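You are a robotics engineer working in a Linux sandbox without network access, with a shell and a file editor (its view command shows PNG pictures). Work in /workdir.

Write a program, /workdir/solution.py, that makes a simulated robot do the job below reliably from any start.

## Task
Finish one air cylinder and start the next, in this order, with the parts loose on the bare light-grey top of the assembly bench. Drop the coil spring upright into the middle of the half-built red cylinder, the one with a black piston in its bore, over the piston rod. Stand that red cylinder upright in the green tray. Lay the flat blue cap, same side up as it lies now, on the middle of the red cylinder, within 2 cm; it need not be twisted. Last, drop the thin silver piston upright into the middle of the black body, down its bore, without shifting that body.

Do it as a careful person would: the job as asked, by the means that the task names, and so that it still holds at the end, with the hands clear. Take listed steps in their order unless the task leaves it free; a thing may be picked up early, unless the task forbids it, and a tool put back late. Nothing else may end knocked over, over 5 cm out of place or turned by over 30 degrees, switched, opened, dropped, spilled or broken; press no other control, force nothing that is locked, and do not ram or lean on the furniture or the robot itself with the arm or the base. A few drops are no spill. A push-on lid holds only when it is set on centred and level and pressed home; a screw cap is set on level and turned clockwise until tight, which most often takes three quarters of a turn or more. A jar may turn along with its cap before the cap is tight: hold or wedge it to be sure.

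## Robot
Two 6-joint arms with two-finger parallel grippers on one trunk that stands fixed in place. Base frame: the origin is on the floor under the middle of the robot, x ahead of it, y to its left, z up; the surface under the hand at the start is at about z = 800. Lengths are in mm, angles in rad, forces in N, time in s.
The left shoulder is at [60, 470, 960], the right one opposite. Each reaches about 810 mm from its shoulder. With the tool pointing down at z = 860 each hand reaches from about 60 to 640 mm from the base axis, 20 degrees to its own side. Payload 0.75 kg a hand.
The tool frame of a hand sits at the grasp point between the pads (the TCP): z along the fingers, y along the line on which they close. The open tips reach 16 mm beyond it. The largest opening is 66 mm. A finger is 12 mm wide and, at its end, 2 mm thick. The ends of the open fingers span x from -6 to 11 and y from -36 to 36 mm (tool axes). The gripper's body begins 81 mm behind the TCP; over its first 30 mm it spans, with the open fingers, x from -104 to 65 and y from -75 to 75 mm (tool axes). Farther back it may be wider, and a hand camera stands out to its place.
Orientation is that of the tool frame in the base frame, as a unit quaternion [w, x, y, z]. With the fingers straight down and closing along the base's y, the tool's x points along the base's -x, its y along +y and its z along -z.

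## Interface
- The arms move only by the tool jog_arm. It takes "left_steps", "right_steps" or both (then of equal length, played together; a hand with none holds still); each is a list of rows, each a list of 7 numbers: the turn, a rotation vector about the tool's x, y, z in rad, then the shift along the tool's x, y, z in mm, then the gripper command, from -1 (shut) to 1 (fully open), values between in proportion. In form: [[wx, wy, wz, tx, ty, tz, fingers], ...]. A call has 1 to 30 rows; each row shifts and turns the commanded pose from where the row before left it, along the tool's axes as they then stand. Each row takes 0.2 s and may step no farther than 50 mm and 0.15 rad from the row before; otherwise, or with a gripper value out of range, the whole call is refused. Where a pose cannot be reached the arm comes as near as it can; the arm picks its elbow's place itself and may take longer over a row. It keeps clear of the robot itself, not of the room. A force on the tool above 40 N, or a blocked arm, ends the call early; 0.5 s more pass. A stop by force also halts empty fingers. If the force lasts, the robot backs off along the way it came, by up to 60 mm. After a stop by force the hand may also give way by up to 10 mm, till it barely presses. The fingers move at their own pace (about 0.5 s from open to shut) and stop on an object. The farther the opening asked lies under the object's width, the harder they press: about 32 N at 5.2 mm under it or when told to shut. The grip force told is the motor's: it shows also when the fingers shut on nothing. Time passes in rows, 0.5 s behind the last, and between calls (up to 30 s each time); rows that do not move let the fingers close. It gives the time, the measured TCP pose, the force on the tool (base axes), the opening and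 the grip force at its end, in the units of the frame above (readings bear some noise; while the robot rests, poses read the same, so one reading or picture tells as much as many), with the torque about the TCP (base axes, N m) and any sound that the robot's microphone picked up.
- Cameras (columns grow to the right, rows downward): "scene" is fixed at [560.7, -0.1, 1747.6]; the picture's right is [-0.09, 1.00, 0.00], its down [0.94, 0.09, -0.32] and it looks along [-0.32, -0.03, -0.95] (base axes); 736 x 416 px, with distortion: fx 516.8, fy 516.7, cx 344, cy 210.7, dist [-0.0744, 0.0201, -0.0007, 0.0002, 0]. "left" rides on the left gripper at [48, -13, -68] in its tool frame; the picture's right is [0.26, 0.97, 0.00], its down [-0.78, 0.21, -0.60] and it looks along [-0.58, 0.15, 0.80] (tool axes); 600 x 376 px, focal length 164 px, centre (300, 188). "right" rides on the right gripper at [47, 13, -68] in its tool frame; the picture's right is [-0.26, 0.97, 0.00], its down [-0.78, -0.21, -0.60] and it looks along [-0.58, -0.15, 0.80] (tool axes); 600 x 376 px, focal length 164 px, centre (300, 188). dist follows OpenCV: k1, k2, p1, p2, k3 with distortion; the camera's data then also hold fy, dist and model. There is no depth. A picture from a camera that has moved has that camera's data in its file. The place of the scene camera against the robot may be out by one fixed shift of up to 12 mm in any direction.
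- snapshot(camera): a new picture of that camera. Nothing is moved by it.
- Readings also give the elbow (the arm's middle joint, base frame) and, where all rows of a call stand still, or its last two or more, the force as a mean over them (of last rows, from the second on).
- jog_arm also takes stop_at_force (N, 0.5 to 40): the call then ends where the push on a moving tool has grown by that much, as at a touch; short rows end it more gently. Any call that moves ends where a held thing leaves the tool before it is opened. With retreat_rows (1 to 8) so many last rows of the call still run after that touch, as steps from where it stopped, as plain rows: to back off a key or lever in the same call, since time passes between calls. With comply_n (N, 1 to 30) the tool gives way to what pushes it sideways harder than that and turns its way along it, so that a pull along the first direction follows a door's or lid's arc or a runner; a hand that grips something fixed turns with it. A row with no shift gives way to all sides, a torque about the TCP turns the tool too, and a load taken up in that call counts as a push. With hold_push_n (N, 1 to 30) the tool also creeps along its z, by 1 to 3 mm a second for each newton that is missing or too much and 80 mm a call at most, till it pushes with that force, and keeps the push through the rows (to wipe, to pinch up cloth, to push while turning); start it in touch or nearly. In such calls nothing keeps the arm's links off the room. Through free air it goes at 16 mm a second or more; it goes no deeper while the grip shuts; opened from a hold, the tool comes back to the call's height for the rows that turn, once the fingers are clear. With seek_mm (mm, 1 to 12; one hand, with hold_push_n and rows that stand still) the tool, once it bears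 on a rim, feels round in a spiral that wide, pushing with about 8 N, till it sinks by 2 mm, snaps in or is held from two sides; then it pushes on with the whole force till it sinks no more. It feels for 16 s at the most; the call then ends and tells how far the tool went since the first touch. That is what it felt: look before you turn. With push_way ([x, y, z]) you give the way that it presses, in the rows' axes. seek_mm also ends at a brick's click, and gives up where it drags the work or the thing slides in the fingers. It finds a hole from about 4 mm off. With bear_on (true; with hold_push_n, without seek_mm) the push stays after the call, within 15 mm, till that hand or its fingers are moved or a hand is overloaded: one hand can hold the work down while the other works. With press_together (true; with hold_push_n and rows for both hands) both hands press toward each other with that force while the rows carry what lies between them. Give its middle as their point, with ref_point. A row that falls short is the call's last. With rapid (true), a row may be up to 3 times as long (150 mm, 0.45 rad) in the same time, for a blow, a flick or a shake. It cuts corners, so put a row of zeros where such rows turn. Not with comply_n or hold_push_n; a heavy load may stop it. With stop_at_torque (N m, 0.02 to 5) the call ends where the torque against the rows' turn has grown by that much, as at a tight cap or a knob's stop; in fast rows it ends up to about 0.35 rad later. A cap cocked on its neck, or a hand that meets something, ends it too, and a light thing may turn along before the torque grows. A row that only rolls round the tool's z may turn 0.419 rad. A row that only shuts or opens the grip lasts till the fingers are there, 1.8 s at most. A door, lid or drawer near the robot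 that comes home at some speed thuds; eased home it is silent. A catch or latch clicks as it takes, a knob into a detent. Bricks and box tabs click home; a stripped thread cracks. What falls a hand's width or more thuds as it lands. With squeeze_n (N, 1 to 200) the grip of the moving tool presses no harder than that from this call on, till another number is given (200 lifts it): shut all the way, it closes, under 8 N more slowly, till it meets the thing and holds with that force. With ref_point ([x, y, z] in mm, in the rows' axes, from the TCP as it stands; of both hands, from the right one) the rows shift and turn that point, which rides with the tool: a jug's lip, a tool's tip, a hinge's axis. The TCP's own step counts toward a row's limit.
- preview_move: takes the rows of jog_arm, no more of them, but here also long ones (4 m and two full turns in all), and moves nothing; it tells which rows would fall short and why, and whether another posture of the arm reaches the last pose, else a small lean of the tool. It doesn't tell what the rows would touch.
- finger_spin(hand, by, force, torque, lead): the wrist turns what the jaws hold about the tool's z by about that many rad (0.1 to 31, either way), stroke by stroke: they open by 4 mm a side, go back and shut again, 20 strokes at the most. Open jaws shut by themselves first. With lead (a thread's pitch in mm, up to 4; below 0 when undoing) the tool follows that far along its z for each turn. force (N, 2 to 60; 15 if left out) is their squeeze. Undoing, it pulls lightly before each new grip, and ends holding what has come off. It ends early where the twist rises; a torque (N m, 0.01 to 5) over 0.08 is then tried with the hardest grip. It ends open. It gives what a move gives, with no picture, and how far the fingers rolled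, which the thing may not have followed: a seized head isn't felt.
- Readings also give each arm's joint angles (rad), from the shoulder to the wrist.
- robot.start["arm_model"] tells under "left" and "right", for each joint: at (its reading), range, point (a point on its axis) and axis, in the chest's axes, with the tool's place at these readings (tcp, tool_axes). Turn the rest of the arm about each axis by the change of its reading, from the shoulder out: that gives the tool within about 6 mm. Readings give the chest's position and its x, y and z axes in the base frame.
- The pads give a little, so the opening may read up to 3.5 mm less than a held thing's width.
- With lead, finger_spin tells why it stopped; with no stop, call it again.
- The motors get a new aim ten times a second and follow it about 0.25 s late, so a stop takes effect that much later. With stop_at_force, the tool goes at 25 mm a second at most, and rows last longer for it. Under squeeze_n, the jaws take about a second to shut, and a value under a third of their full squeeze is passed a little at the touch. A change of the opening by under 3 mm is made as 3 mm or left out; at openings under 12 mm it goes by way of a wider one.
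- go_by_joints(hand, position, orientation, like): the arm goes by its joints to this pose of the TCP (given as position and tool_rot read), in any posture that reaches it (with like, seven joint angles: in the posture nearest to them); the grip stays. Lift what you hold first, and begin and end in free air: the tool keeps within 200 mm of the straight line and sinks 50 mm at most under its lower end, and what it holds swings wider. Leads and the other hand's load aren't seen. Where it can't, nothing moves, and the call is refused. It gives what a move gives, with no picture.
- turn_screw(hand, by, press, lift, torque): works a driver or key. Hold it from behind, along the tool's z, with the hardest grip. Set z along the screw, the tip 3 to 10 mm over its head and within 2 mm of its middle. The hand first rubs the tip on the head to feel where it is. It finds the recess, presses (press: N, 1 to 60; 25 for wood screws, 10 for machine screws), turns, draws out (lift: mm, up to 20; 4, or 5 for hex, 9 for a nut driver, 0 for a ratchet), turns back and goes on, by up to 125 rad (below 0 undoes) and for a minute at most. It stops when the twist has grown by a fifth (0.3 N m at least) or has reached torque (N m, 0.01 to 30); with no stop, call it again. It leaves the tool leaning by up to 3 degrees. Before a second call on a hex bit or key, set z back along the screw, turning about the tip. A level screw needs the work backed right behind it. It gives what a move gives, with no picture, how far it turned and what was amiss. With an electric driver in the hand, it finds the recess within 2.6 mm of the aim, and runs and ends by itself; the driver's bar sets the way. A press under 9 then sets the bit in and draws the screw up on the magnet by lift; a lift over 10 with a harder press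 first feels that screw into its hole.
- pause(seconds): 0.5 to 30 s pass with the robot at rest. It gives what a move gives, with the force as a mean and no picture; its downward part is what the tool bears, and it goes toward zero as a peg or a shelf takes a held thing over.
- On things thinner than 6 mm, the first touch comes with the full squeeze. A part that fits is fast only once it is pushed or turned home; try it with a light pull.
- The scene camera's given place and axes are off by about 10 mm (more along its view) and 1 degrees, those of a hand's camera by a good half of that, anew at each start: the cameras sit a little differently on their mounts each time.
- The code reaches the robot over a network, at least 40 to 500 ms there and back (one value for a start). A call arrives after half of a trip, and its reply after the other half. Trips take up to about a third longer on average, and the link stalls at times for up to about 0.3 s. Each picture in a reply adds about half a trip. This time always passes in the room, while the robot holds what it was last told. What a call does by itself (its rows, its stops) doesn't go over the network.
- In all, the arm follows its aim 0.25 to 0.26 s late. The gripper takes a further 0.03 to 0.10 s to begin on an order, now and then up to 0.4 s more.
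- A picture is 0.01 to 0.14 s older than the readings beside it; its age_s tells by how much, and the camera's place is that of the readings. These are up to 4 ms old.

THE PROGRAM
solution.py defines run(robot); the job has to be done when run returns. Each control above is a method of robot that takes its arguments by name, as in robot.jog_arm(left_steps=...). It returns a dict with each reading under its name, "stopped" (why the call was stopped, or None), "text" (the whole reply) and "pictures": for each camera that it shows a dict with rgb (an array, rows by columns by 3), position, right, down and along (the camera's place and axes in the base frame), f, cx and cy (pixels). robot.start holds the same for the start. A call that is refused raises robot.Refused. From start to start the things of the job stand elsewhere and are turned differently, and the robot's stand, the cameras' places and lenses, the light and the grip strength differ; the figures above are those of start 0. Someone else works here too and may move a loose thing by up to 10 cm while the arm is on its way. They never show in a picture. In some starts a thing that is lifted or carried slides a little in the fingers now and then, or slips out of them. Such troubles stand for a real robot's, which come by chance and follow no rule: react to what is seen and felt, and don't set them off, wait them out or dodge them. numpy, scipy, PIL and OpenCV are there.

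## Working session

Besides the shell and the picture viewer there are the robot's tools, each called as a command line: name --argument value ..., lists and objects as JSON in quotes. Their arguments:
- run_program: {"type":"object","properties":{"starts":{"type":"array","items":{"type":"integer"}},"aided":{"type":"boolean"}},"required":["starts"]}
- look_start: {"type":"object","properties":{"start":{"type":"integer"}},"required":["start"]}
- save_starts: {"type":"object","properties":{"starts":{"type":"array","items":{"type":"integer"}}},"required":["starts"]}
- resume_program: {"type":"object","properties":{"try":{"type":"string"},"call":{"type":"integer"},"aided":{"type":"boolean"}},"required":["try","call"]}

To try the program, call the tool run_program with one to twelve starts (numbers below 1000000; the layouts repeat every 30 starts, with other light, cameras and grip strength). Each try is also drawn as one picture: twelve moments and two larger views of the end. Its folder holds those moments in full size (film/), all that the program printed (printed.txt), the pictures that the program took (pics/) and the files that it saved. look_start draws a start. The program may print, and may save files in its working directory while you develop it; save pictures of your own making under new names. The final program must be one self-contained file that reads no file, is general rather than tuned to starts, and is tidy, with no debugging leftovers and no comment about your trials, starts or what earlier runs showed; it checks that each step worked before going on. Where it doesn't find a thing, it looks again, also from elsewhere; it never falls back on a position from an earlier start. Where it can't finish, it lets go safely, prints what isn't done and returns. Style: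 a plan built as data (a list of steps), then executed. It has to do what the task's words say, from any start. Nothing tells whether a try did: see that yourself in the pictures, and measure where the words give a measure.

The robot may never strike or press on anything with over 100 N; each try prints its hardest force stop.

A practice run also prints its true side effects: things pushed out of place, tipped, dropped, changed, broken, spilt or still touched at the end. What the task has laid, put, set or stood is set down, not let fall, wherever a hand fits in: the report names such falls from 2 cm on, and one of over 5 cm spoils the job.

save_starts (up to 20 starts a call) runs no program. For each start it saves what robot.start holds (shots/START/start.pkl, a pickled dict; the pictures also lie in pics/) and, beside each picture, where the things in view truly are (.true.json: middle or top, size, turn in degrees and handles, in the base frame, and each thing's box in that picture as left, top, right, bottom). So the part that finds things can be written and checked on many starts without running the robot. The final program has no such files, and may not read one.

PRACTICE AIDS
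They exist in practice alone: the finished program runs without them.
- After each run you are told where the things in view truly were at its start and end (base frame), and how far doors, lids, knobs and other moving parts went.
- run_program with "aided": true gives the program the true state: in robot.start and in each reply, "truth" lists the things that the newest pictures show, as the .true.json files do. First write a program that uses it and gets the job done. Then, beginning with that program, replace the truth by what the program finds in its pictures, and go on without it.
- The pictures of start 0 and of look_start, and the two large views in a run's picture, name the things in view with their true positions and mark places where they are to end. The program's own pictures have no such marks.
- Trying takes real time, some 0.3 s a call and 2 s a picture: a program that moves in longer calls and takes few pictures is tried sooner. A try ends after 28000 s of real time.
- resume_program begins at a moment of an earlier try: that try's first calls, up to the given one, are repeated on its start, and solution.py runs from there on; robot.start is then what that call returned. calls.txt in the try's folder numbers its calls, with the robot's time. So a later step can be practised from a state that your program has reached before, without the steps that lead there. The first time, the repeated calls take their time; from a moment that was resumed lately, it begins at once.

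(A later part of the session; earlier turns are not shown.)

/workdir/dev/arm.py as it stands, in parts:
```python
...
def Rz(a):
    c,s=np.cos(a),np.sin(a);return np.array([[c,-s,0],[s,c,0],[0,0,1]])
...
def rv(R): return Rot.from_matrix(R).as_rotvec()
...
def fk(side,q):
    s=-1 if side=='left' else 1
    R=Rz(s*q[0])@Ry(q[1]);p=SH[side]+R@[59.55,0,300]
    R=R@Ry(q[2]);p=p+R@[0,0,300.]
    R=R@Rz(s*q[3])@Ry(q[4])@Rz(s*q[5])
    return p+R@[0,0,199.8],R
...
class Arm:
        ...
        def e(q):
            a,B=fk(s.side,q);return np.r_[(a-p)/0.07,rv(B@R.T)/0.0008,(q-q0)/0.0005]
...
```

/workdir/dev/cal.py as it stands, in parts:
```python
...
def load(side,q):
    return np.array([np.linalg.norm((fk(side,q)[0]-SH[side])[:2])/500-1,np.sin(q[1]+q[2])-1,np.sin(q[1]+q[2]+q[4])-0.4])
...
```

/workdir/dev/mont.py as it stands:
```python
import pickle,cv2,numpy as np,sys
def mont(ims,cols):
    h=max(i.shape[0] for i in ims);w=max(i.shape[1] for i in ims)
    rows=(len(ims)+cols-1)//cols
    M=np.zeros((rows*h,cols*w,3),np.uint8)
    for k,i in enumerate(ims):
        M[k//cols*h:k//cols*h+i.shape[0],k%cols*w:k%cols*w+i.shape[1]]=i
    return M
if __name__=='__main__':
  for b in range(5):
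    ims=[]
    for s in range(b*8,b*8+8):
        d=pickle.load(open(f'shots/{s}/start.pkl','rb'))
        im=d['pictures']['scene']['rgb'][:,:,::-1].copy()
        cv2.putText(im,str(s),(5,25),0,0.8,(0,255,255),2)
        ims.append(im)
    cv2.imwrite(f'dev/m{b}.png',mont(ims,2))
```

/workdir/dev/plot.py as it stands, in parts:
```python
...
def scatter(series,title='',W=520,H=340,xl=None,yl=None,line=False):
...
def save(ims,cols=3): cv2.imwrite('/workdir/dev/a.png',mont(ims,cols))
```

View /workdir/dev/a.png

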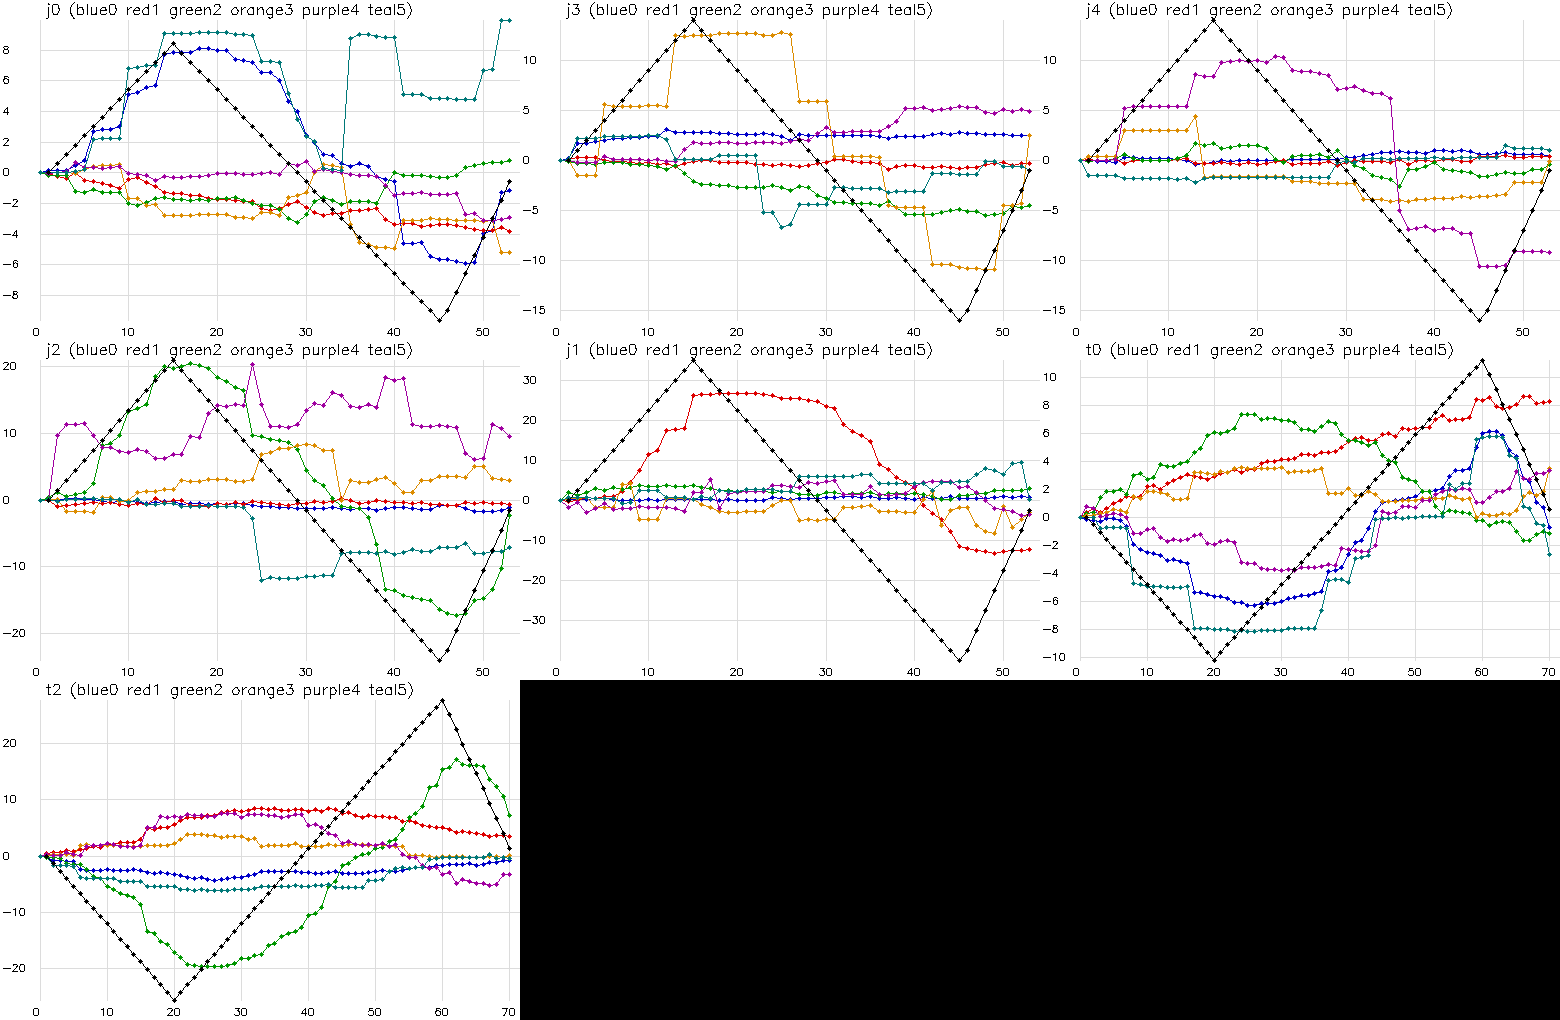

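```bash
cd /workdir && cat > dev/d4.py <<'E'
from arm import *
from plot import *
import sys
L=[e for e in pickle.load(open(sys.argv[1],'rb')) if e[0]=='jog']
ims=[]
for tag in sys.argv[2:]:
    E=[e for e in L if e[2]==tag];Y=Rz(E[0][3][0])
    p0,R0=fk('left',E[0][3]);pc,Rc=fk('left',E[0][4][-1])
    M=np.array([np.r_[Y@(fk('left',e[5])[0]-p0),1000*Y@rv(fk('left',e[5])[1]@R0.T)] for e in E])
    C=np.array([np.r_[Y@(fk('left',e[4][-1])[0]-pc),1000*Y@rv(fk('left',e[4][-1])[1]@Rc.T)] for e in E])
    ims.append(scatter([list(enumerate(X[:,k])) for X in (M,C) for k in range(3)],tag+' pos',line=True))
    ims.append(scatter([list(enumerate(X[:,k+3])) for X in (M,C) for k in range(3)],tag+' rot',line=True))
    F=np.array([Y@e[6]['left_force'] for e in E])
    ims.append(scatter([list(enumerate(F[:,k])) for k in range(3)],tag+' force',line=True))
save(ims)
E
python3 dev/d4.py runs/007_start8/log.pkl t0 t2 j0
```

```text
(no output)
```

View /workdir/dev/a.png

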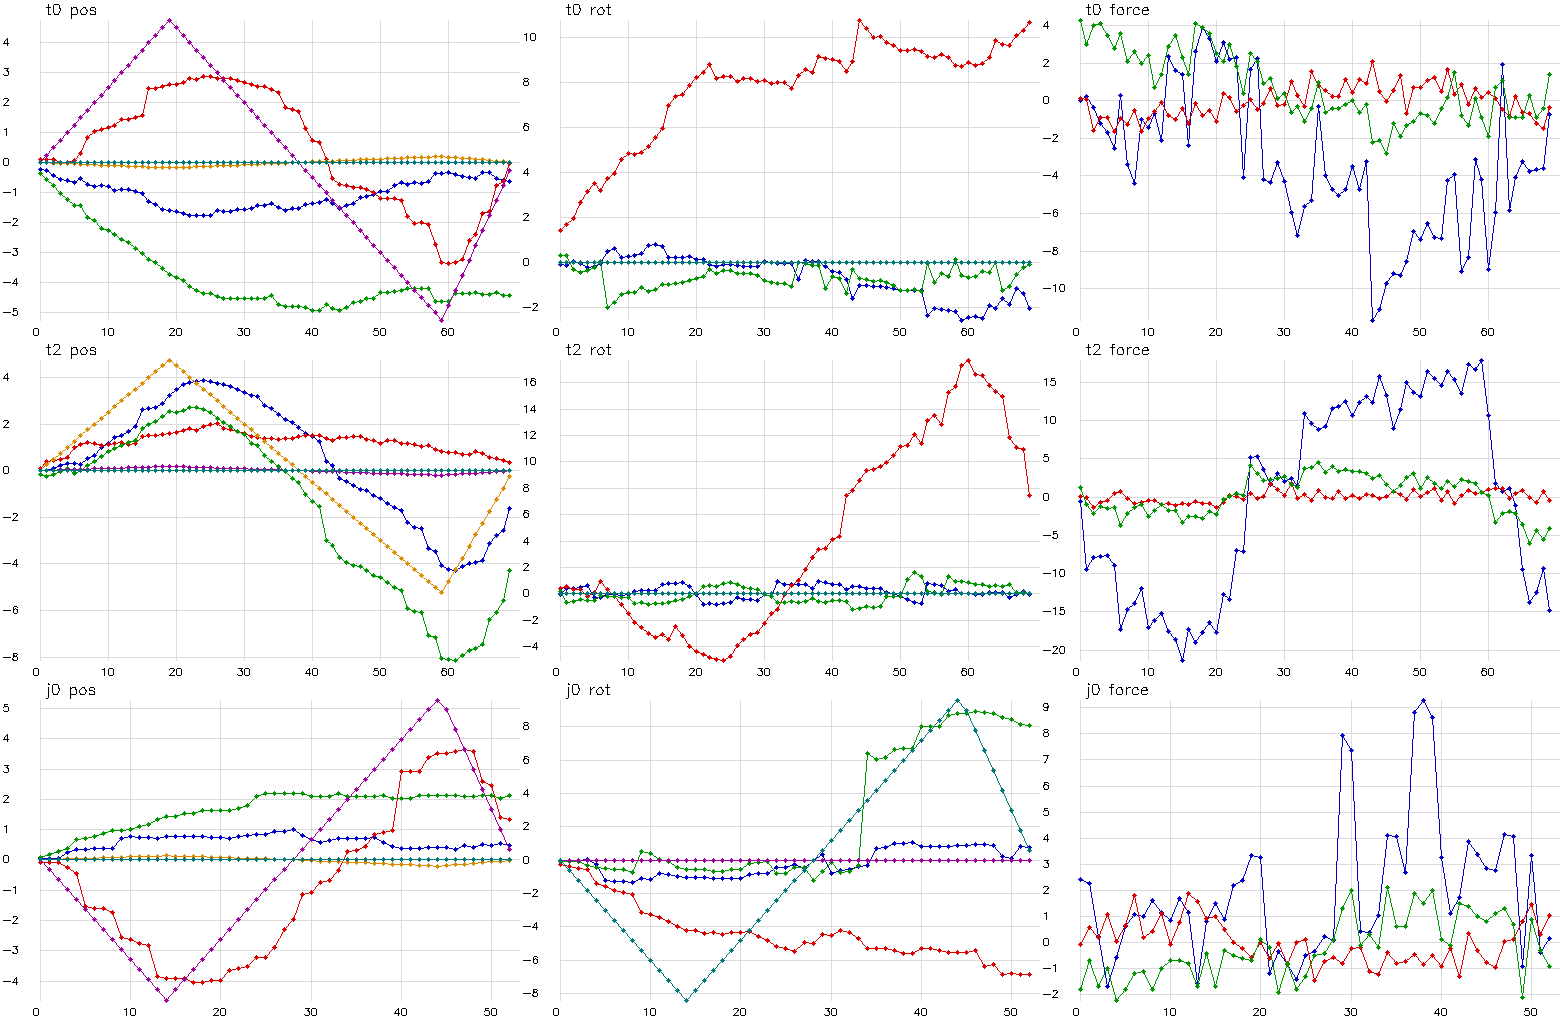

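```bash
cd /workdir; ls; ls dev runs; cat dev/arm.py
```

```text
dev
pics
runs
shots
solution.py
start0
dev:
D.pkl
a.png
arm.py
base.py
cal.py
d1.py
d2.py
d3.py
d4.py
dims.py
geo.py
k1.py
k2.py
kin.py
m0.png
m1.png
m2.png
m3.png
m4.png
mont.py
plot.py
reach.py
rings.py
show.py
snaps.py
tab.py
zoom.py

runs:
003_start0
004_start0
005_start0
005_start15
005_start21
005_start8
006_start8
007_start8
import numpy as np, pickle
from scipy.spatial.transform import Rotation as Rot
np.set_printoptions(precision=2,suppress=True,linewidth=170)
LOG=[]
def q2R(q): return Rot.from_quat([q[1],q[2],q[3],q[0]]).as_matrix()
def R2q(R):
    q=Rot.from_matrix(R).as_quat();return [float(q[3]),*map(float,q[:3])]
def Rz(a):
    c,s=np.cos(a),np.sin(a);return np.array([[c,-s,0],[s,c,0],[0,0,1]])
def Ry(a):
    c,s=np.cos(a),np.sin(a);return np.array([[c,0,s],[0,1,0],[-s,0,c]])
def rv(R): return Rot.from_matrix(R).as_rotvec()
DOWN=np.diag([-1.,1,-1])
SH={'left':np.array([60,470,960.]),'right':np.array([60,-470,960.])}
UP=np.hypot(59.55,300);BEND=np.arctan2(59.55,300)
def fk(side,q):
    s=-1 if side=='left' else 1
    R=Rz(s*q[0])@Ry(q[1]);p=SH[side]+R@[59.55,0,300]
    R=R@Ry(q[2]);p=p+R@[0,0,300.]
    R=R@Rz(s*q[3])@Ry(q[4])@Rz(s*q[5])
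    return p+R@[0,0,199.8],R
def ik(side,p,R):
    s=-1 if side=='left' else 1
    w=p-199.8*R[:,2]-SH[side];W=np.linalg.norm(w)
    if W>603: return None
    a=np.arctan2(w[1],w[0])
    el=np.pi-np.arccos((UP**2+300**2-W*W)/(2*UP*300))
    q1=np.arctan2(np.hypot(w[0],w[1]),w[2])-np.arccos((UP**2+W*W-300**2)/(2*UP*W))-BEND
    q2=el+BEND
    M=(Rz(a)@Ry(q1+q2)).T@R
    return np.array([s*a,q1,q2,s*np.arctan2(M[1,2],M[0,2]),np.arccos(M[2,2]),s*np.arctan2(M[2,1],-M[2,0])])
TIP=np.array([2.,0,16])
def pose(side,tip,lean,off):
    """lean: camera up; off: yaw of the lean away from radial"""
    d=np.array(tip[:2])-SH[side][:2]
    R=Rz(np.arctan2(d[1],d[0])+off)@Ry(-lean)@np.diag([1.,-1,-1])
    return np.array(tip)-R@TIP,R
class Arm:
    def __init__(s,robot,side):
        s.r=robot;s.side=side;s.g=1;s.tag=''
        s.read(robot.start);s.sync()
        s.adj=np.zeros((2,6))
    def sync(s):
        p,R=fk(s.side,s.q)
        o=s.r.go_by_joints(hand=s.side,position=[float(x) for x in p],orientation=R2q(R))
        s.qc=s.q.copy();s.read(o)
    def read(s,o):
        s.last=o
        q0=np.delete(o[s.side+'_joint angles'],2);p=np.array(o[s.side+'_position'])-np.array(o['chest position'])+[0,0,960];R=q2R(o[s.side+'_tool_rot'])
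        def e(q):
            a,B=fk(s.side,q);return np.r_[(a-p)/0.07,rv(B@R.T)/0.0008,(q-q0)/0.0005]
        r=e(q0);J=np.array([(e(q0+1e-6*d)-r)/1e-6 for d in np.eye(6)]).T
        s.q=q0-np.linalg.lstsq(J,r,rcond=None)[0]
        s.p,s.R=fk(s.side,s.q)
    def band(s,q):
        p,_=fk(s.side,q);r=np.linalg.norm((p-SH[s.side])[:2])/485
        c=np.array([0,22*r,8,0,-2,0])/1000;h=np.array([3,19*r,9,3.5,5,4])/1000
        return np.array([c-h,c+h])
    def send(s,qs,**kw):
        rows=[];p,R=fk(s.side,s.qc)
        for q in qs:
            a,B=fk(s.side,q)
            rows.append([*map(float,rv(R.T@B)),*map(float,R.T@(a-p)),s.g]);p,R=a,B
        for k in range(0,len(rows),30):
            o=s.r.jog_arm(**{s.side+'_steps':rows[k:k+30]},**kw)
            if o['stopped'] or 'reach' in o['text']: print('!!',o['text'])
        q0=s.q;s.qc=np.array(qs[-1]);s.read(o)
        LOG.append(('jog',s.side,s.tag,q0,np.array(qs),s.q,{k:v for k,v in o.items() if k!='truth'}))
    def line(s,a,b):
        for n in range(1,200):
            qs=[a+(b-a)*k/n for k in range(n+1)];F=[fk(s.side,q) for q in qs]
            if all(np.linalg.norm(x[0]-y[0])<35 and np.linalg.norm(rv(x[1].T@y[1]))<0.14 for x,y in zip(F,F[1:])): return qs[1:]
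    def step(s,goal,tol=0.0004):
        e=goal-s.q;B=s.band(goal)+s.adj;mid=B.mean(0);act=np.abs(e)>tol;k=(e<0).astype(int);j=np.arange(6)
        goal=np.where(act,goal,s.q)
        push=goal-np.where(act,B[k,j],mid)
        s.send(s.line(s.qc,push)+[push,push,goal-mid])
        miss=s.q-goal
        s.adj[k,j]+=np.where(act,0.7*np.clip(miss,-0.01,0.01),0)
    def go(s,p,R,tol=0.3,n=8):
        goal=ik(s.side,p,R);E=[]
        for i in range(n):
            s.step(goal)
            err=s.p+s.R@TIP-p-R@TIP;E.append(np.linalg.norm(err))
            if E[-1]<tol: break
        print(s.side,s.tag,goal,'err',np.array(E),'adj',(s.adj*1000).round(0).ravel(),s.last[s.side+'_force'])
    def snap(s,c=None):
        o=s.r.snapshot(camera=c or s.side);LOG.append(('snap',c or s.side,s.tag,s.q,s.last[s.side+'_gripper_width'],o));return o
```

```bash
cd /workdir; cat dev/rings.py dev/geo.py dev/reach.py dev/cal.py dev/snaps.py dev/show.py dev/zoom.py
```

```text
import numpy as np,cv2,pickle
from scipy import ndimage as ndi
from scipy.optimize import least_squares
from scipy.spatial.transform import Rotation as Rot
from snaps import snaps
from reach import N
from arm import fk
np.set_printoptions(precision=2,suppress=True,linewidth=170)
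F=163.7;C0=np.array([299.5,187.5])
def pj(P): return F*P[...,:2]/P[...,2:]+C0
def basis(n):
    a=np.cross(n,[0,1,0.]);a/=np.linalg.norm(a);return a,np.cross(n,a)
# r,h,polarity(outward),channel,kind
MODEL={'black':[(20,22,1,0,'top'),(17.4,22,1,0,'in'),(12,22,-1,0,'in'),(9,22,1,0,'in'),(20,0,1,0,'foot')],
 'red':[(20,25,-1,1,'top'),(17.4,25,1,0,'in'),(12,25,-1,0,'in'),(10.8,25,1,0,'in'),(20,0,-1,1,'foot')],
 'cap':[(20,8,1,0,'top'),(20,5,1,0,'foot')]}
def chans(rgb,name):
    f=255*(rgb.astype(np.float32)/255)**2.2
    if name=='black': return [f.mean(2)]
    if name=='red': return [f[...,0],-(f[...,1]+f[...,2])/2]
    return [f[...,0]]
def circ(c,n,r,h,t):
    a,b=basis(n);u=np.cos(t)[:,None]*a+np.sin(t)[:,None]*b
    return c+h*n+r*u,u
def measure(ch,mask,model,c,n,span):
    out=[];t=np.linspace(0,2*np.pi,90,endpoint=False);s=np.arange(-span-1,span+1.01,0.25)
    for k,(r,h,pol,ci,kind) in enumerate(model):
        P,u=circ(c,n,r,h,t);uv=pj(P);d=np.roll(uv,-1,0)-np.roll(uv,1,0);nr=np.c_[d[:,1],-d[:,0]];nr/=np.linalg.norm(nr,axis=1)[:,None]
        nr*=np.sign(((pj(P+0.1*u)-uv)*nr).sum(1))[:,None]
        face=-(u*P).sum(1)/np.linalg.norm(P,axis=1)
        ok={'top':face<0,'foot':face>0,'in':face<9}[kind]
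        S=uv[:,None]+s[None,:,None]*nr[:,None]
        ok&=ndi.map_coordinates(mask,[S[...,1],S[...,0]],order=0,cval=1).max(1)==0
        pr=ndi.map_coordinates(ch[ci],[S[...,1],S[...,0]],order=1)
        g=pol*ndi.gaussian_filter1d(pr,2.5,axis=1,order=1,mode='nearest')*4
        i=g[:,4:-4].argmax(1)+4;j=np.arange(len(t));a,b,e=g[j,i-1],g[j,i],g[j,i+1]
        ok&=(b>a)&(b>=e)&(b>0.15)
        off=s[i]+0.25*0.5*(a-e)/(a-2*b+e-1e-9)
        out.append((t[ok],(uv+off[:,None]*nr)[ok],nr[ok]))
    return out
def resid(M,dims,c,n):
    return np.concatenate([((pj(circ(c,n,r,h,t)[0])-uv)*nr).sum(1) for (t,uv,nr),(r,h) in zip(M,dims)])
def fit(ch,mask,model,c,n):
    dims=[m[:2] for m in model]
    for it,span in enumerate([12,5,2.5,1.5,1.2,1.2]):
        M=measure(ch,mask,model,c,n,span)
        if it<3: M=[m if md[4]!='in' else (m[0][:0],m[1][:0],m[2][:0]) for m,md in zip(M,model)]
        if sum(len(m[0]) for m in M)<40: return None
        a,b=basis(n)
        def nn(x): v=n+x[3]*a+x[4]*b;return v/np.linalg.norm(v)
        r=least_squares(lambda x:np.r_[resid(M,dims,c+x[:3],nn(x)),x[3:]*(100 if it<2 or len(model)==2 else 3)],np.zeros(5),loss='cauchy',f_scale=max(0.25,span/6),x_scale=[1,1,1,.01,.01])
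        c=c+r.x[:3];n=nn(r.x)
    return c,n,M,np.median(np.abs(r.fun))
def fmask(S,side):
    m=np.max([e[5]['pictures'][side]['rgb'].mean(2) for e in S if e[1]==side],0)<75
    m=ndi.binary_opening(m,iterations=1)
    return ndi.binary_dilation(m,iterations=3).astype(np.uint8)
def collect(run):
    S=snaps(run);out=[];FM={s:fmask(S,s) for s in ['left','right']}
    for _,side,tag,q,w,o in S:
        if side=='scene': continue
        p=o['pictures'][side];Rc=np.array([p['right'],p['down'],p['along']]).T
        T={t['name']:np.array(t['centre']) for t in o['truth'] if 'centre' in t}
        for nm,model in MODEL.items():
            if N[nm] not in T: continue
            X=np.r_[T[N[nm]][:2],800];c0=Rc.T@(X-p['position']);uv=pj(c0)
            if c0[2]<40 or np.linalg.norm(c0)>260 or not(30<uv[0]<570 and 30<uv[1]<346): continue
            r=fit(chans(p['rgb'],nm),FM[side],model,c0,Rc[2])
            if r is None: continue
            c,n,M,res=r
            if res<0.3 and sum(len(m[0]) for m,md in zip(M,model) if md[4]!='in')>70:
                out.append(dict(side=side,tag=tag,q=q,nm=nm,X=X,c=c,n=n,M=M,res=res,Rc=Rc,pc=p['position']))
    return out
if __name__=='__main__':
    D={}
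    for run in ['005_start0','005_start8','005_start21']:
        D[run]=collect(run);print(run)
        for d in D[run]:
            a=np.arctan2(*(fk(d['side'],d['q'])[0]-[60,470 if d['side']=='left' else -470,0])[1::-1]);Y=Rot.from_rotvec([0,0,-a]).as_matrix()
            h=MODEL[d['nm']][0][1]
            print(d['side'][0],d['tag'],d['nm'],'dpos',(Y@(d['Rc']@(d['c']+h*d['n'])+d['pc']-d['X']-[0,0,h])).round(1),'up',np.degrees(Y@d['Rc']@d['n'])[:2].round(1),'res %.2f'%d['res'],[len(m[0]) for m in d['M']])
    pickle.dump(D,open('/workdir/dev/D.pkl','wb'))
import pickle,cv2,numpy as np
from reach import truth,N
def start(s): return pickle.load(open(f'/workdir/shots/{s}/start.pkl','rb'))
def proj(c,P):
    d=(np.asarray(P,float)-c['position'])@np.array([c['right'],c['down'],c['along']]).T
    x,y=d[...,0]/d[...,2],d[...,1]/d[...,2]
    if 'dist' in c:
        k1,k2,p1,p2,k3=c['dist'];r=x*x+y*y;g=1+r*(k1+r*(k2+r*k3))
        x,y=x*g+2*p1*x*y+p2*(r+2*x*x),y*g+p1*(r+2*y*y)+2*p2*x*y
    return np.stack([c['f']*x+c['cx'],c.get('fy',c['f'])*y+c['cy']],-1)
def ray(c,uv):
    K=np.array([[c['f'],0,c['cx']],[0,c.get('fy',c['f']),c['cy']],[0,0,1]])
    x,y=cv2.undistortPoints(np.array([[uv]],float),K,np.array(c.get('dist',np.zeros(5)),float))[0,0]
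    d=x*c['right']+y*c['down']+c['along'];return d/np.linalg.norm(d)
def back(c,uv,z):
    d=ray(c,uv);return c['position']+d*(z-c['position'][2])/d[2]
def tri(obs):
    A=0;b=0
    for c,uv in obs:
        d=ray(c,uv);M=np.eye(3)-np.outer(d,d);A=A+M;b=b+M@c['position']
    return np.linalg.solve(A,b)
if __name__=='__main__':
    from mont import mont
    S={s:start(s)['pictures']['scene'] for s in range(40)}
    print('platform corner',tri([(S[35],(109,198)),(S[22],(800-736,318))]))
    print('duct end top front',tri([(S[35],(203,377)),(S[22],(1100-736,390))]),tri([(S[35],(575,394)),(S[22],(1272-736,242))]))
    print('bench corner',back(S[35],(644,249),800),back(S[22],(1201-736,154),800),back(S[22],(1319-736,206),800))
    print('conveyor corner',tri([(S[22],(1234-736,95)),(S[0],(645,233))]))
    ims=[]
    for s in [0,4,13,19,20,21,28,15]:
        X,Y=np.meshgrid(np.arange(900,100,-2.),np.arange(700,-800,-2.),indexing='ij')
        uv=proj(S[s],np.stack([X,Y,0*X+805],-1)).astype(np.float32)
        im=cv2.remap(S[s]['rgb'][:,:,::-1],uv[...,0],uv[...,1],cv2.INTER_LINEAR)
        for x in range(200,900,100): cv2.putText(im,str(x),(0,(900-x)//2),0,0.35,(0,255,255));cv2.line(im,(0,(900-x)//2),(30,(900-x)//2),(0,255,255))
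        for y in range(-700,700,100): cv2.putText(im,str(y),((700-y)//2,395),0,0.35,(0,255,255));cv2.line(im,((700-y)//2,380),((700-y)//2,400),(0,255,255))
        cv2.putText(im,str(s),(5,25),0,0.8,(0,255,255),2)
        ims.append(im)
    cv2.imwrite('dev/a.png',mont(ims,2))
import json,pickle,glob,numpy as np
from base import *
def truth(s):
    T={}
    for f in glob.glob(f'/workdir/shots/{s}/pics/*.true.json'):
        for t in json.load(open(f))['things']:
            if 'centre' in t: T[t['name']]=t
    return T
N=dict(spring='coil spring',red='half-built cylinder',cap='dispensed cylinder cap',piston='thin piston',black='narrow-bore cylinder body',tray='finished tray')
def lean(r,z=840,W=580):
    for a in range(0,80):
        t=np.radians(a)
        if np.hypot(r-216*np.sin(t),z+216*np.cos(t)-960)<W: return a
    return 99
if __name__=='__main__':
  for s in range(30):
    T=truth(s);T.update(truth(s+30) if s<10 else {});P={k:np.array(T[v]['centre'][:2]) for k,v in N.items()}
    out=[]
    for a,b in [('spring','red'),('red','tray'),('cap','tray'),('piston','black')]:
        d={sd[0]:[np.linalg.norm(P[x]-SH[sd][:2]) for x in (a,b)] for sd in SH}
        k=min(d,key=lambda k:max(d[k]))
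        out.append(f"{k} {d[k][0]:.0f} {d[k][1]:.0f} ({lean(max(d[k])):2d})")
    print(s,' | '.join(out),'tray',P['tray'],T[N['tray']]['yaw'],'lever',T.get('gauge lever',{}).get('handles'),'plug',T.get('right signal plug',{}).get('centre'))
from rings import *
from arm import SH,Rz,Ry
D=pickle.load(open('/workdir/dev/D.pkl','rb'))
def camR(side):
    s=1 if side=='left' else -1
    return np.array([[0.2563*s,0.9666,0],[-0.7758,0.2057*s,-0.5966],[-0.5767,0.1529*s,0.8026]]).T
def load(side,q):
    return np.array([np.linalg.norm((fk(side,q)[0]-SH[side])[:2])/500-1,np.sin(q[1]+q[2])-1,np.sin(q[1]+q[2]+q[4])-0.4])
for run in D:
  for side in ['left','right']:
    ds=[d for d in D[run] if d['side']==side and not d['tag'].startswith('piston') and d['res']<0.2]
    if len(ds)<5: continue
    names=sorted({d['nm'] for d in ds})
    def f(x,show=False):
        out=[]
        for d in ds:
            q=d['q']+x[:6];q[[1,2,4]]+=x[12:15]*load(side,d['q'])
            p,R=fk(side,q);pc=p+R@(np.array([48,-12 if side=='left' else 12,-68])+x[6:9]);Rc=R@camR(side)@Rot.from_rotvec(x[9:12]).as_matrix()
            h=MODEL[d['nm']][0][1];X=d['X']+[*x[16+2*names.index(d['nm']):][:2],h]
            c=(d['c']+h*d['n'])*[1,1,1+x[15]];e=Rc.T@(X-pc)-c;u=c/np.linalg.norm(c);al=e@u
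            w=100/np.linalg.norm(c)
            out+=[(e-al*u)/0.2*w,[al/0.6*w*w]]
            if d['nm']!='cap': out.append((Rc[2]-d['n'])/(0.01 if len(d['M'][4][0])>35 else 0.05))
            if show: print('  ',d['tag'],d['nm'],(e-al*u).round(1),al.round(1),np.degrees(Rc[2]-d['n']).round(1))
        out+=[x[:6]/0.03,x[6:9]/4,x[9:12]/0.007,x[12:15]/0.02,[x[15]/0.01],x[16:]/0.3]
        return np.concatenate(out)
    r=least_squares(f,np.zeros(16+2*len(names)),x_scale='jac',loss='soft_l1');x=r.x
    print(run,side,'q',np.degrees(x[:6]),'cam',x[6:9],np.degrees(x[9:12]),'sag',np.degrees(x[12:15]),'f',x[15].round(3),x[16:]);f(x,True)
import sys,pickle,cv2,numpy as np
from mont import mont
def snaps(run): return [e for e in pickle.load(open(f'/workdir/runs/{run}/log.pkl','rb')) if e[0]=='snap']
if __name__=='__main__':
    ims=[]
    for _,c,tag,q,w,o in snaps(sys.argv[1]):
        if tag=='park': continue
        im=o['pictures'][c]['rgb'][:,:,::-1][60:260,180:420]
        im=cv2.resize(im,None,fx=1.4,fy=1.4,interpolation=cv2.INTER_CUBIC)
        cv2.putText(im,c[0]+' '+tag,(3,14),0,0.5,(0,255,255),1);ims.append(im)
    cv2.imwrite('/workdir/dev/a.png',mont(ims,5))
import sys,cv2,glob,numpy as np
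sys.path.insert(0,'dev')
from mont import mont
# show.py out cols scale crop files...
out,cols,sc,crop=sys.argv[1],int(sys.argv[2]),float(sys.argv[3]),sys.argv[4]
ims=[]
for f in sys.argv[5:]:
    im=cv2.imread(f)
    if crop!='-':
        x0,y0,x1,y1=map(int,crop.split(','));im=im[y0:y1,x0:x1]
    im=cv2.resize(im,None,fx=sc,fy=sc,interpolation=cv2.INTER_CUBIC if sc>1 else cv2.INTER_AREA)
    cv2.putText(im,f.split('/')[-1][:-4],(3,14),0,0.5,(0,255,255),1)
    ims.append(im)
cv2.imwrite(out,mont(ims,cols))
import sys,cv2,numpy as np
sys.path.insert(0,'dev')
from mont import mont
# zoom.py out cols size  file:x,y,half[,gamma] ...
out,cols,size=sys.argv[1],int(sys.argv[2]),int(sys.argv[3])
ims=[]
for a in sys.argv[4:]:
    f,r=a.split(':');r=[float(v) for v in r.split(',')]
    im=cv2.imread(f);h=int(r[2])
    c=cv2.getRectSubPix(im,(2*h+1,2*h+1),(r[0],r[1]))
    if len(r)>3: c=(255*(c/255.)**r[3]).astype(np.uint8)
    c=cv2.resize(c,(size,size),interpolation=cv2.INTER_CUBIC)
    cv2.putText(c,f.split('/')[-1][:-4],(3,14),0,0.5,(0,255,255),1)
    ims.append(c)
cv2.imwrite(out,mont(ims,cols))
```

View /workdir/start0/pics/000_scene.png

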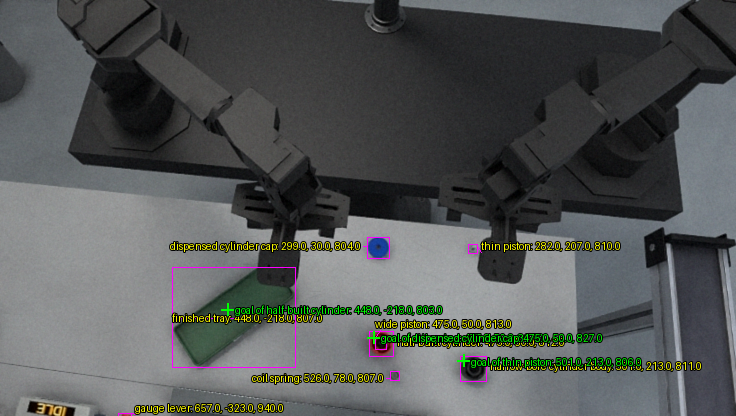

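```bash
cd /workdir/dev; python snaps.py 005_start8; ls ../runs/005_start8 ../shots/8 ../shots/8/pics; cat ../shots/8/pics/*scene*.true.json | head -c 5000
```

```text
../runs/005_start8:
calls.txt
film
film.png
log.pkl
pics
printed.txt
solution.py

../shots/8:
pics
start.pkl

../shots/8/pics:
000_left.json
000_left.png
000_left.true.json
000_right.json
000_right.png
000_right.true.json
000_scene.json
000_scene.png
000_scene.true.json
{"time_s": 0.0, "things": [{"name": "coil spring", "centre": [475.0, 8.0, 807.0], "size": [15.0, 15.0, 14.0], "yaw": 133.0, "tilt": 0, "foot_top_z": [800.0, 814.0], "box": [249, 212, 258, 219]}, {"name": "half-built cylinder", "centre": [475.0, -58.0, 812.0], "size": [40.0, 40.0, 25.0], "yaw": -90.0, "tilt": 0, "foot_top_z": [800.0, 825.0], "box": [254, 175, 275, 196]}, {"name": "finished tray", "top": [470.0, -234.0, 803.0], "size": [205.0, 74.0], "yaw": 42.0}, {"name": "dispensed cylinder cap", "centre": [305.0, -87.0, 804.0], "size": [40.0, 40.0, 8.0], "yaw": 57.0, "tilt": 0, "foot_top_z": [800.0, 808.0], "box": [336, 189, 356, 209]}, {"name": "thin piston", "centre": [269.0, 115.0, 810.0], "size": [16.0, 16.0, 21.0], "yaw": 154.0, "tilt": 0, "foot_top_z": [800.0, 821.0], "box": [326, 294, 334, 302]}, {"name": "narrow-bore cylinder body", "centre": [435.0, 122.0, 811.0], "size": [40.0, 40.0, 22.0], "yaw": 63.0, "tilt": 0, "foot_top_z": [800.0, 822.0], "box": [242, 263, 260, 275]}, {"name": "wide piston", "centre": [475.0, -58.0, 813.0], "size": [20.0, 20.0, 21.0], "yaw": -105.0, "tilt": 0, "foot_top_z": [803.0, 824.0], "box": [260, 182, 268, 189]}, {"name": "finished tray", "centre": [470.0, -234.0, 807.0], "size": [215.0, 84.0, 14.0], "yaw": 42.0, "tilt": 0, "foot_top_z": [800.0, 814.0], "box": [243, 78, 348, 147]}, {"name": "left signal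 plug", "centre": [707.0, 117.0, 851.0], "size": [15.0, 54.0, 47.0], "yaw": -90.0, "tilt": 0, "foot_top_z": [828.0, 874.0], "box": [114, 219, 140, 234]}, {"name": "wide-bore cylinder body", "centre": [698.0, 315.0, 981.0], "size": [40.0, 40.0, 25.0], "yaw": -78.0, "tilt": 0, "foot_top_z": [968.0, 993.0], "box": [32, 312, 61, 337]}, {"name": "left signal cable", "centre": [740.0, 151.0, 858.0], "corners": [[762.0, 165.0, 794.0], [758.0, 169.0, 828.0], [707.0, 117.0, 875.0], [707.0, 117.0, 875.0]], "top_z": 896.0, "box": [91, 220, 120, 245]}]}
```

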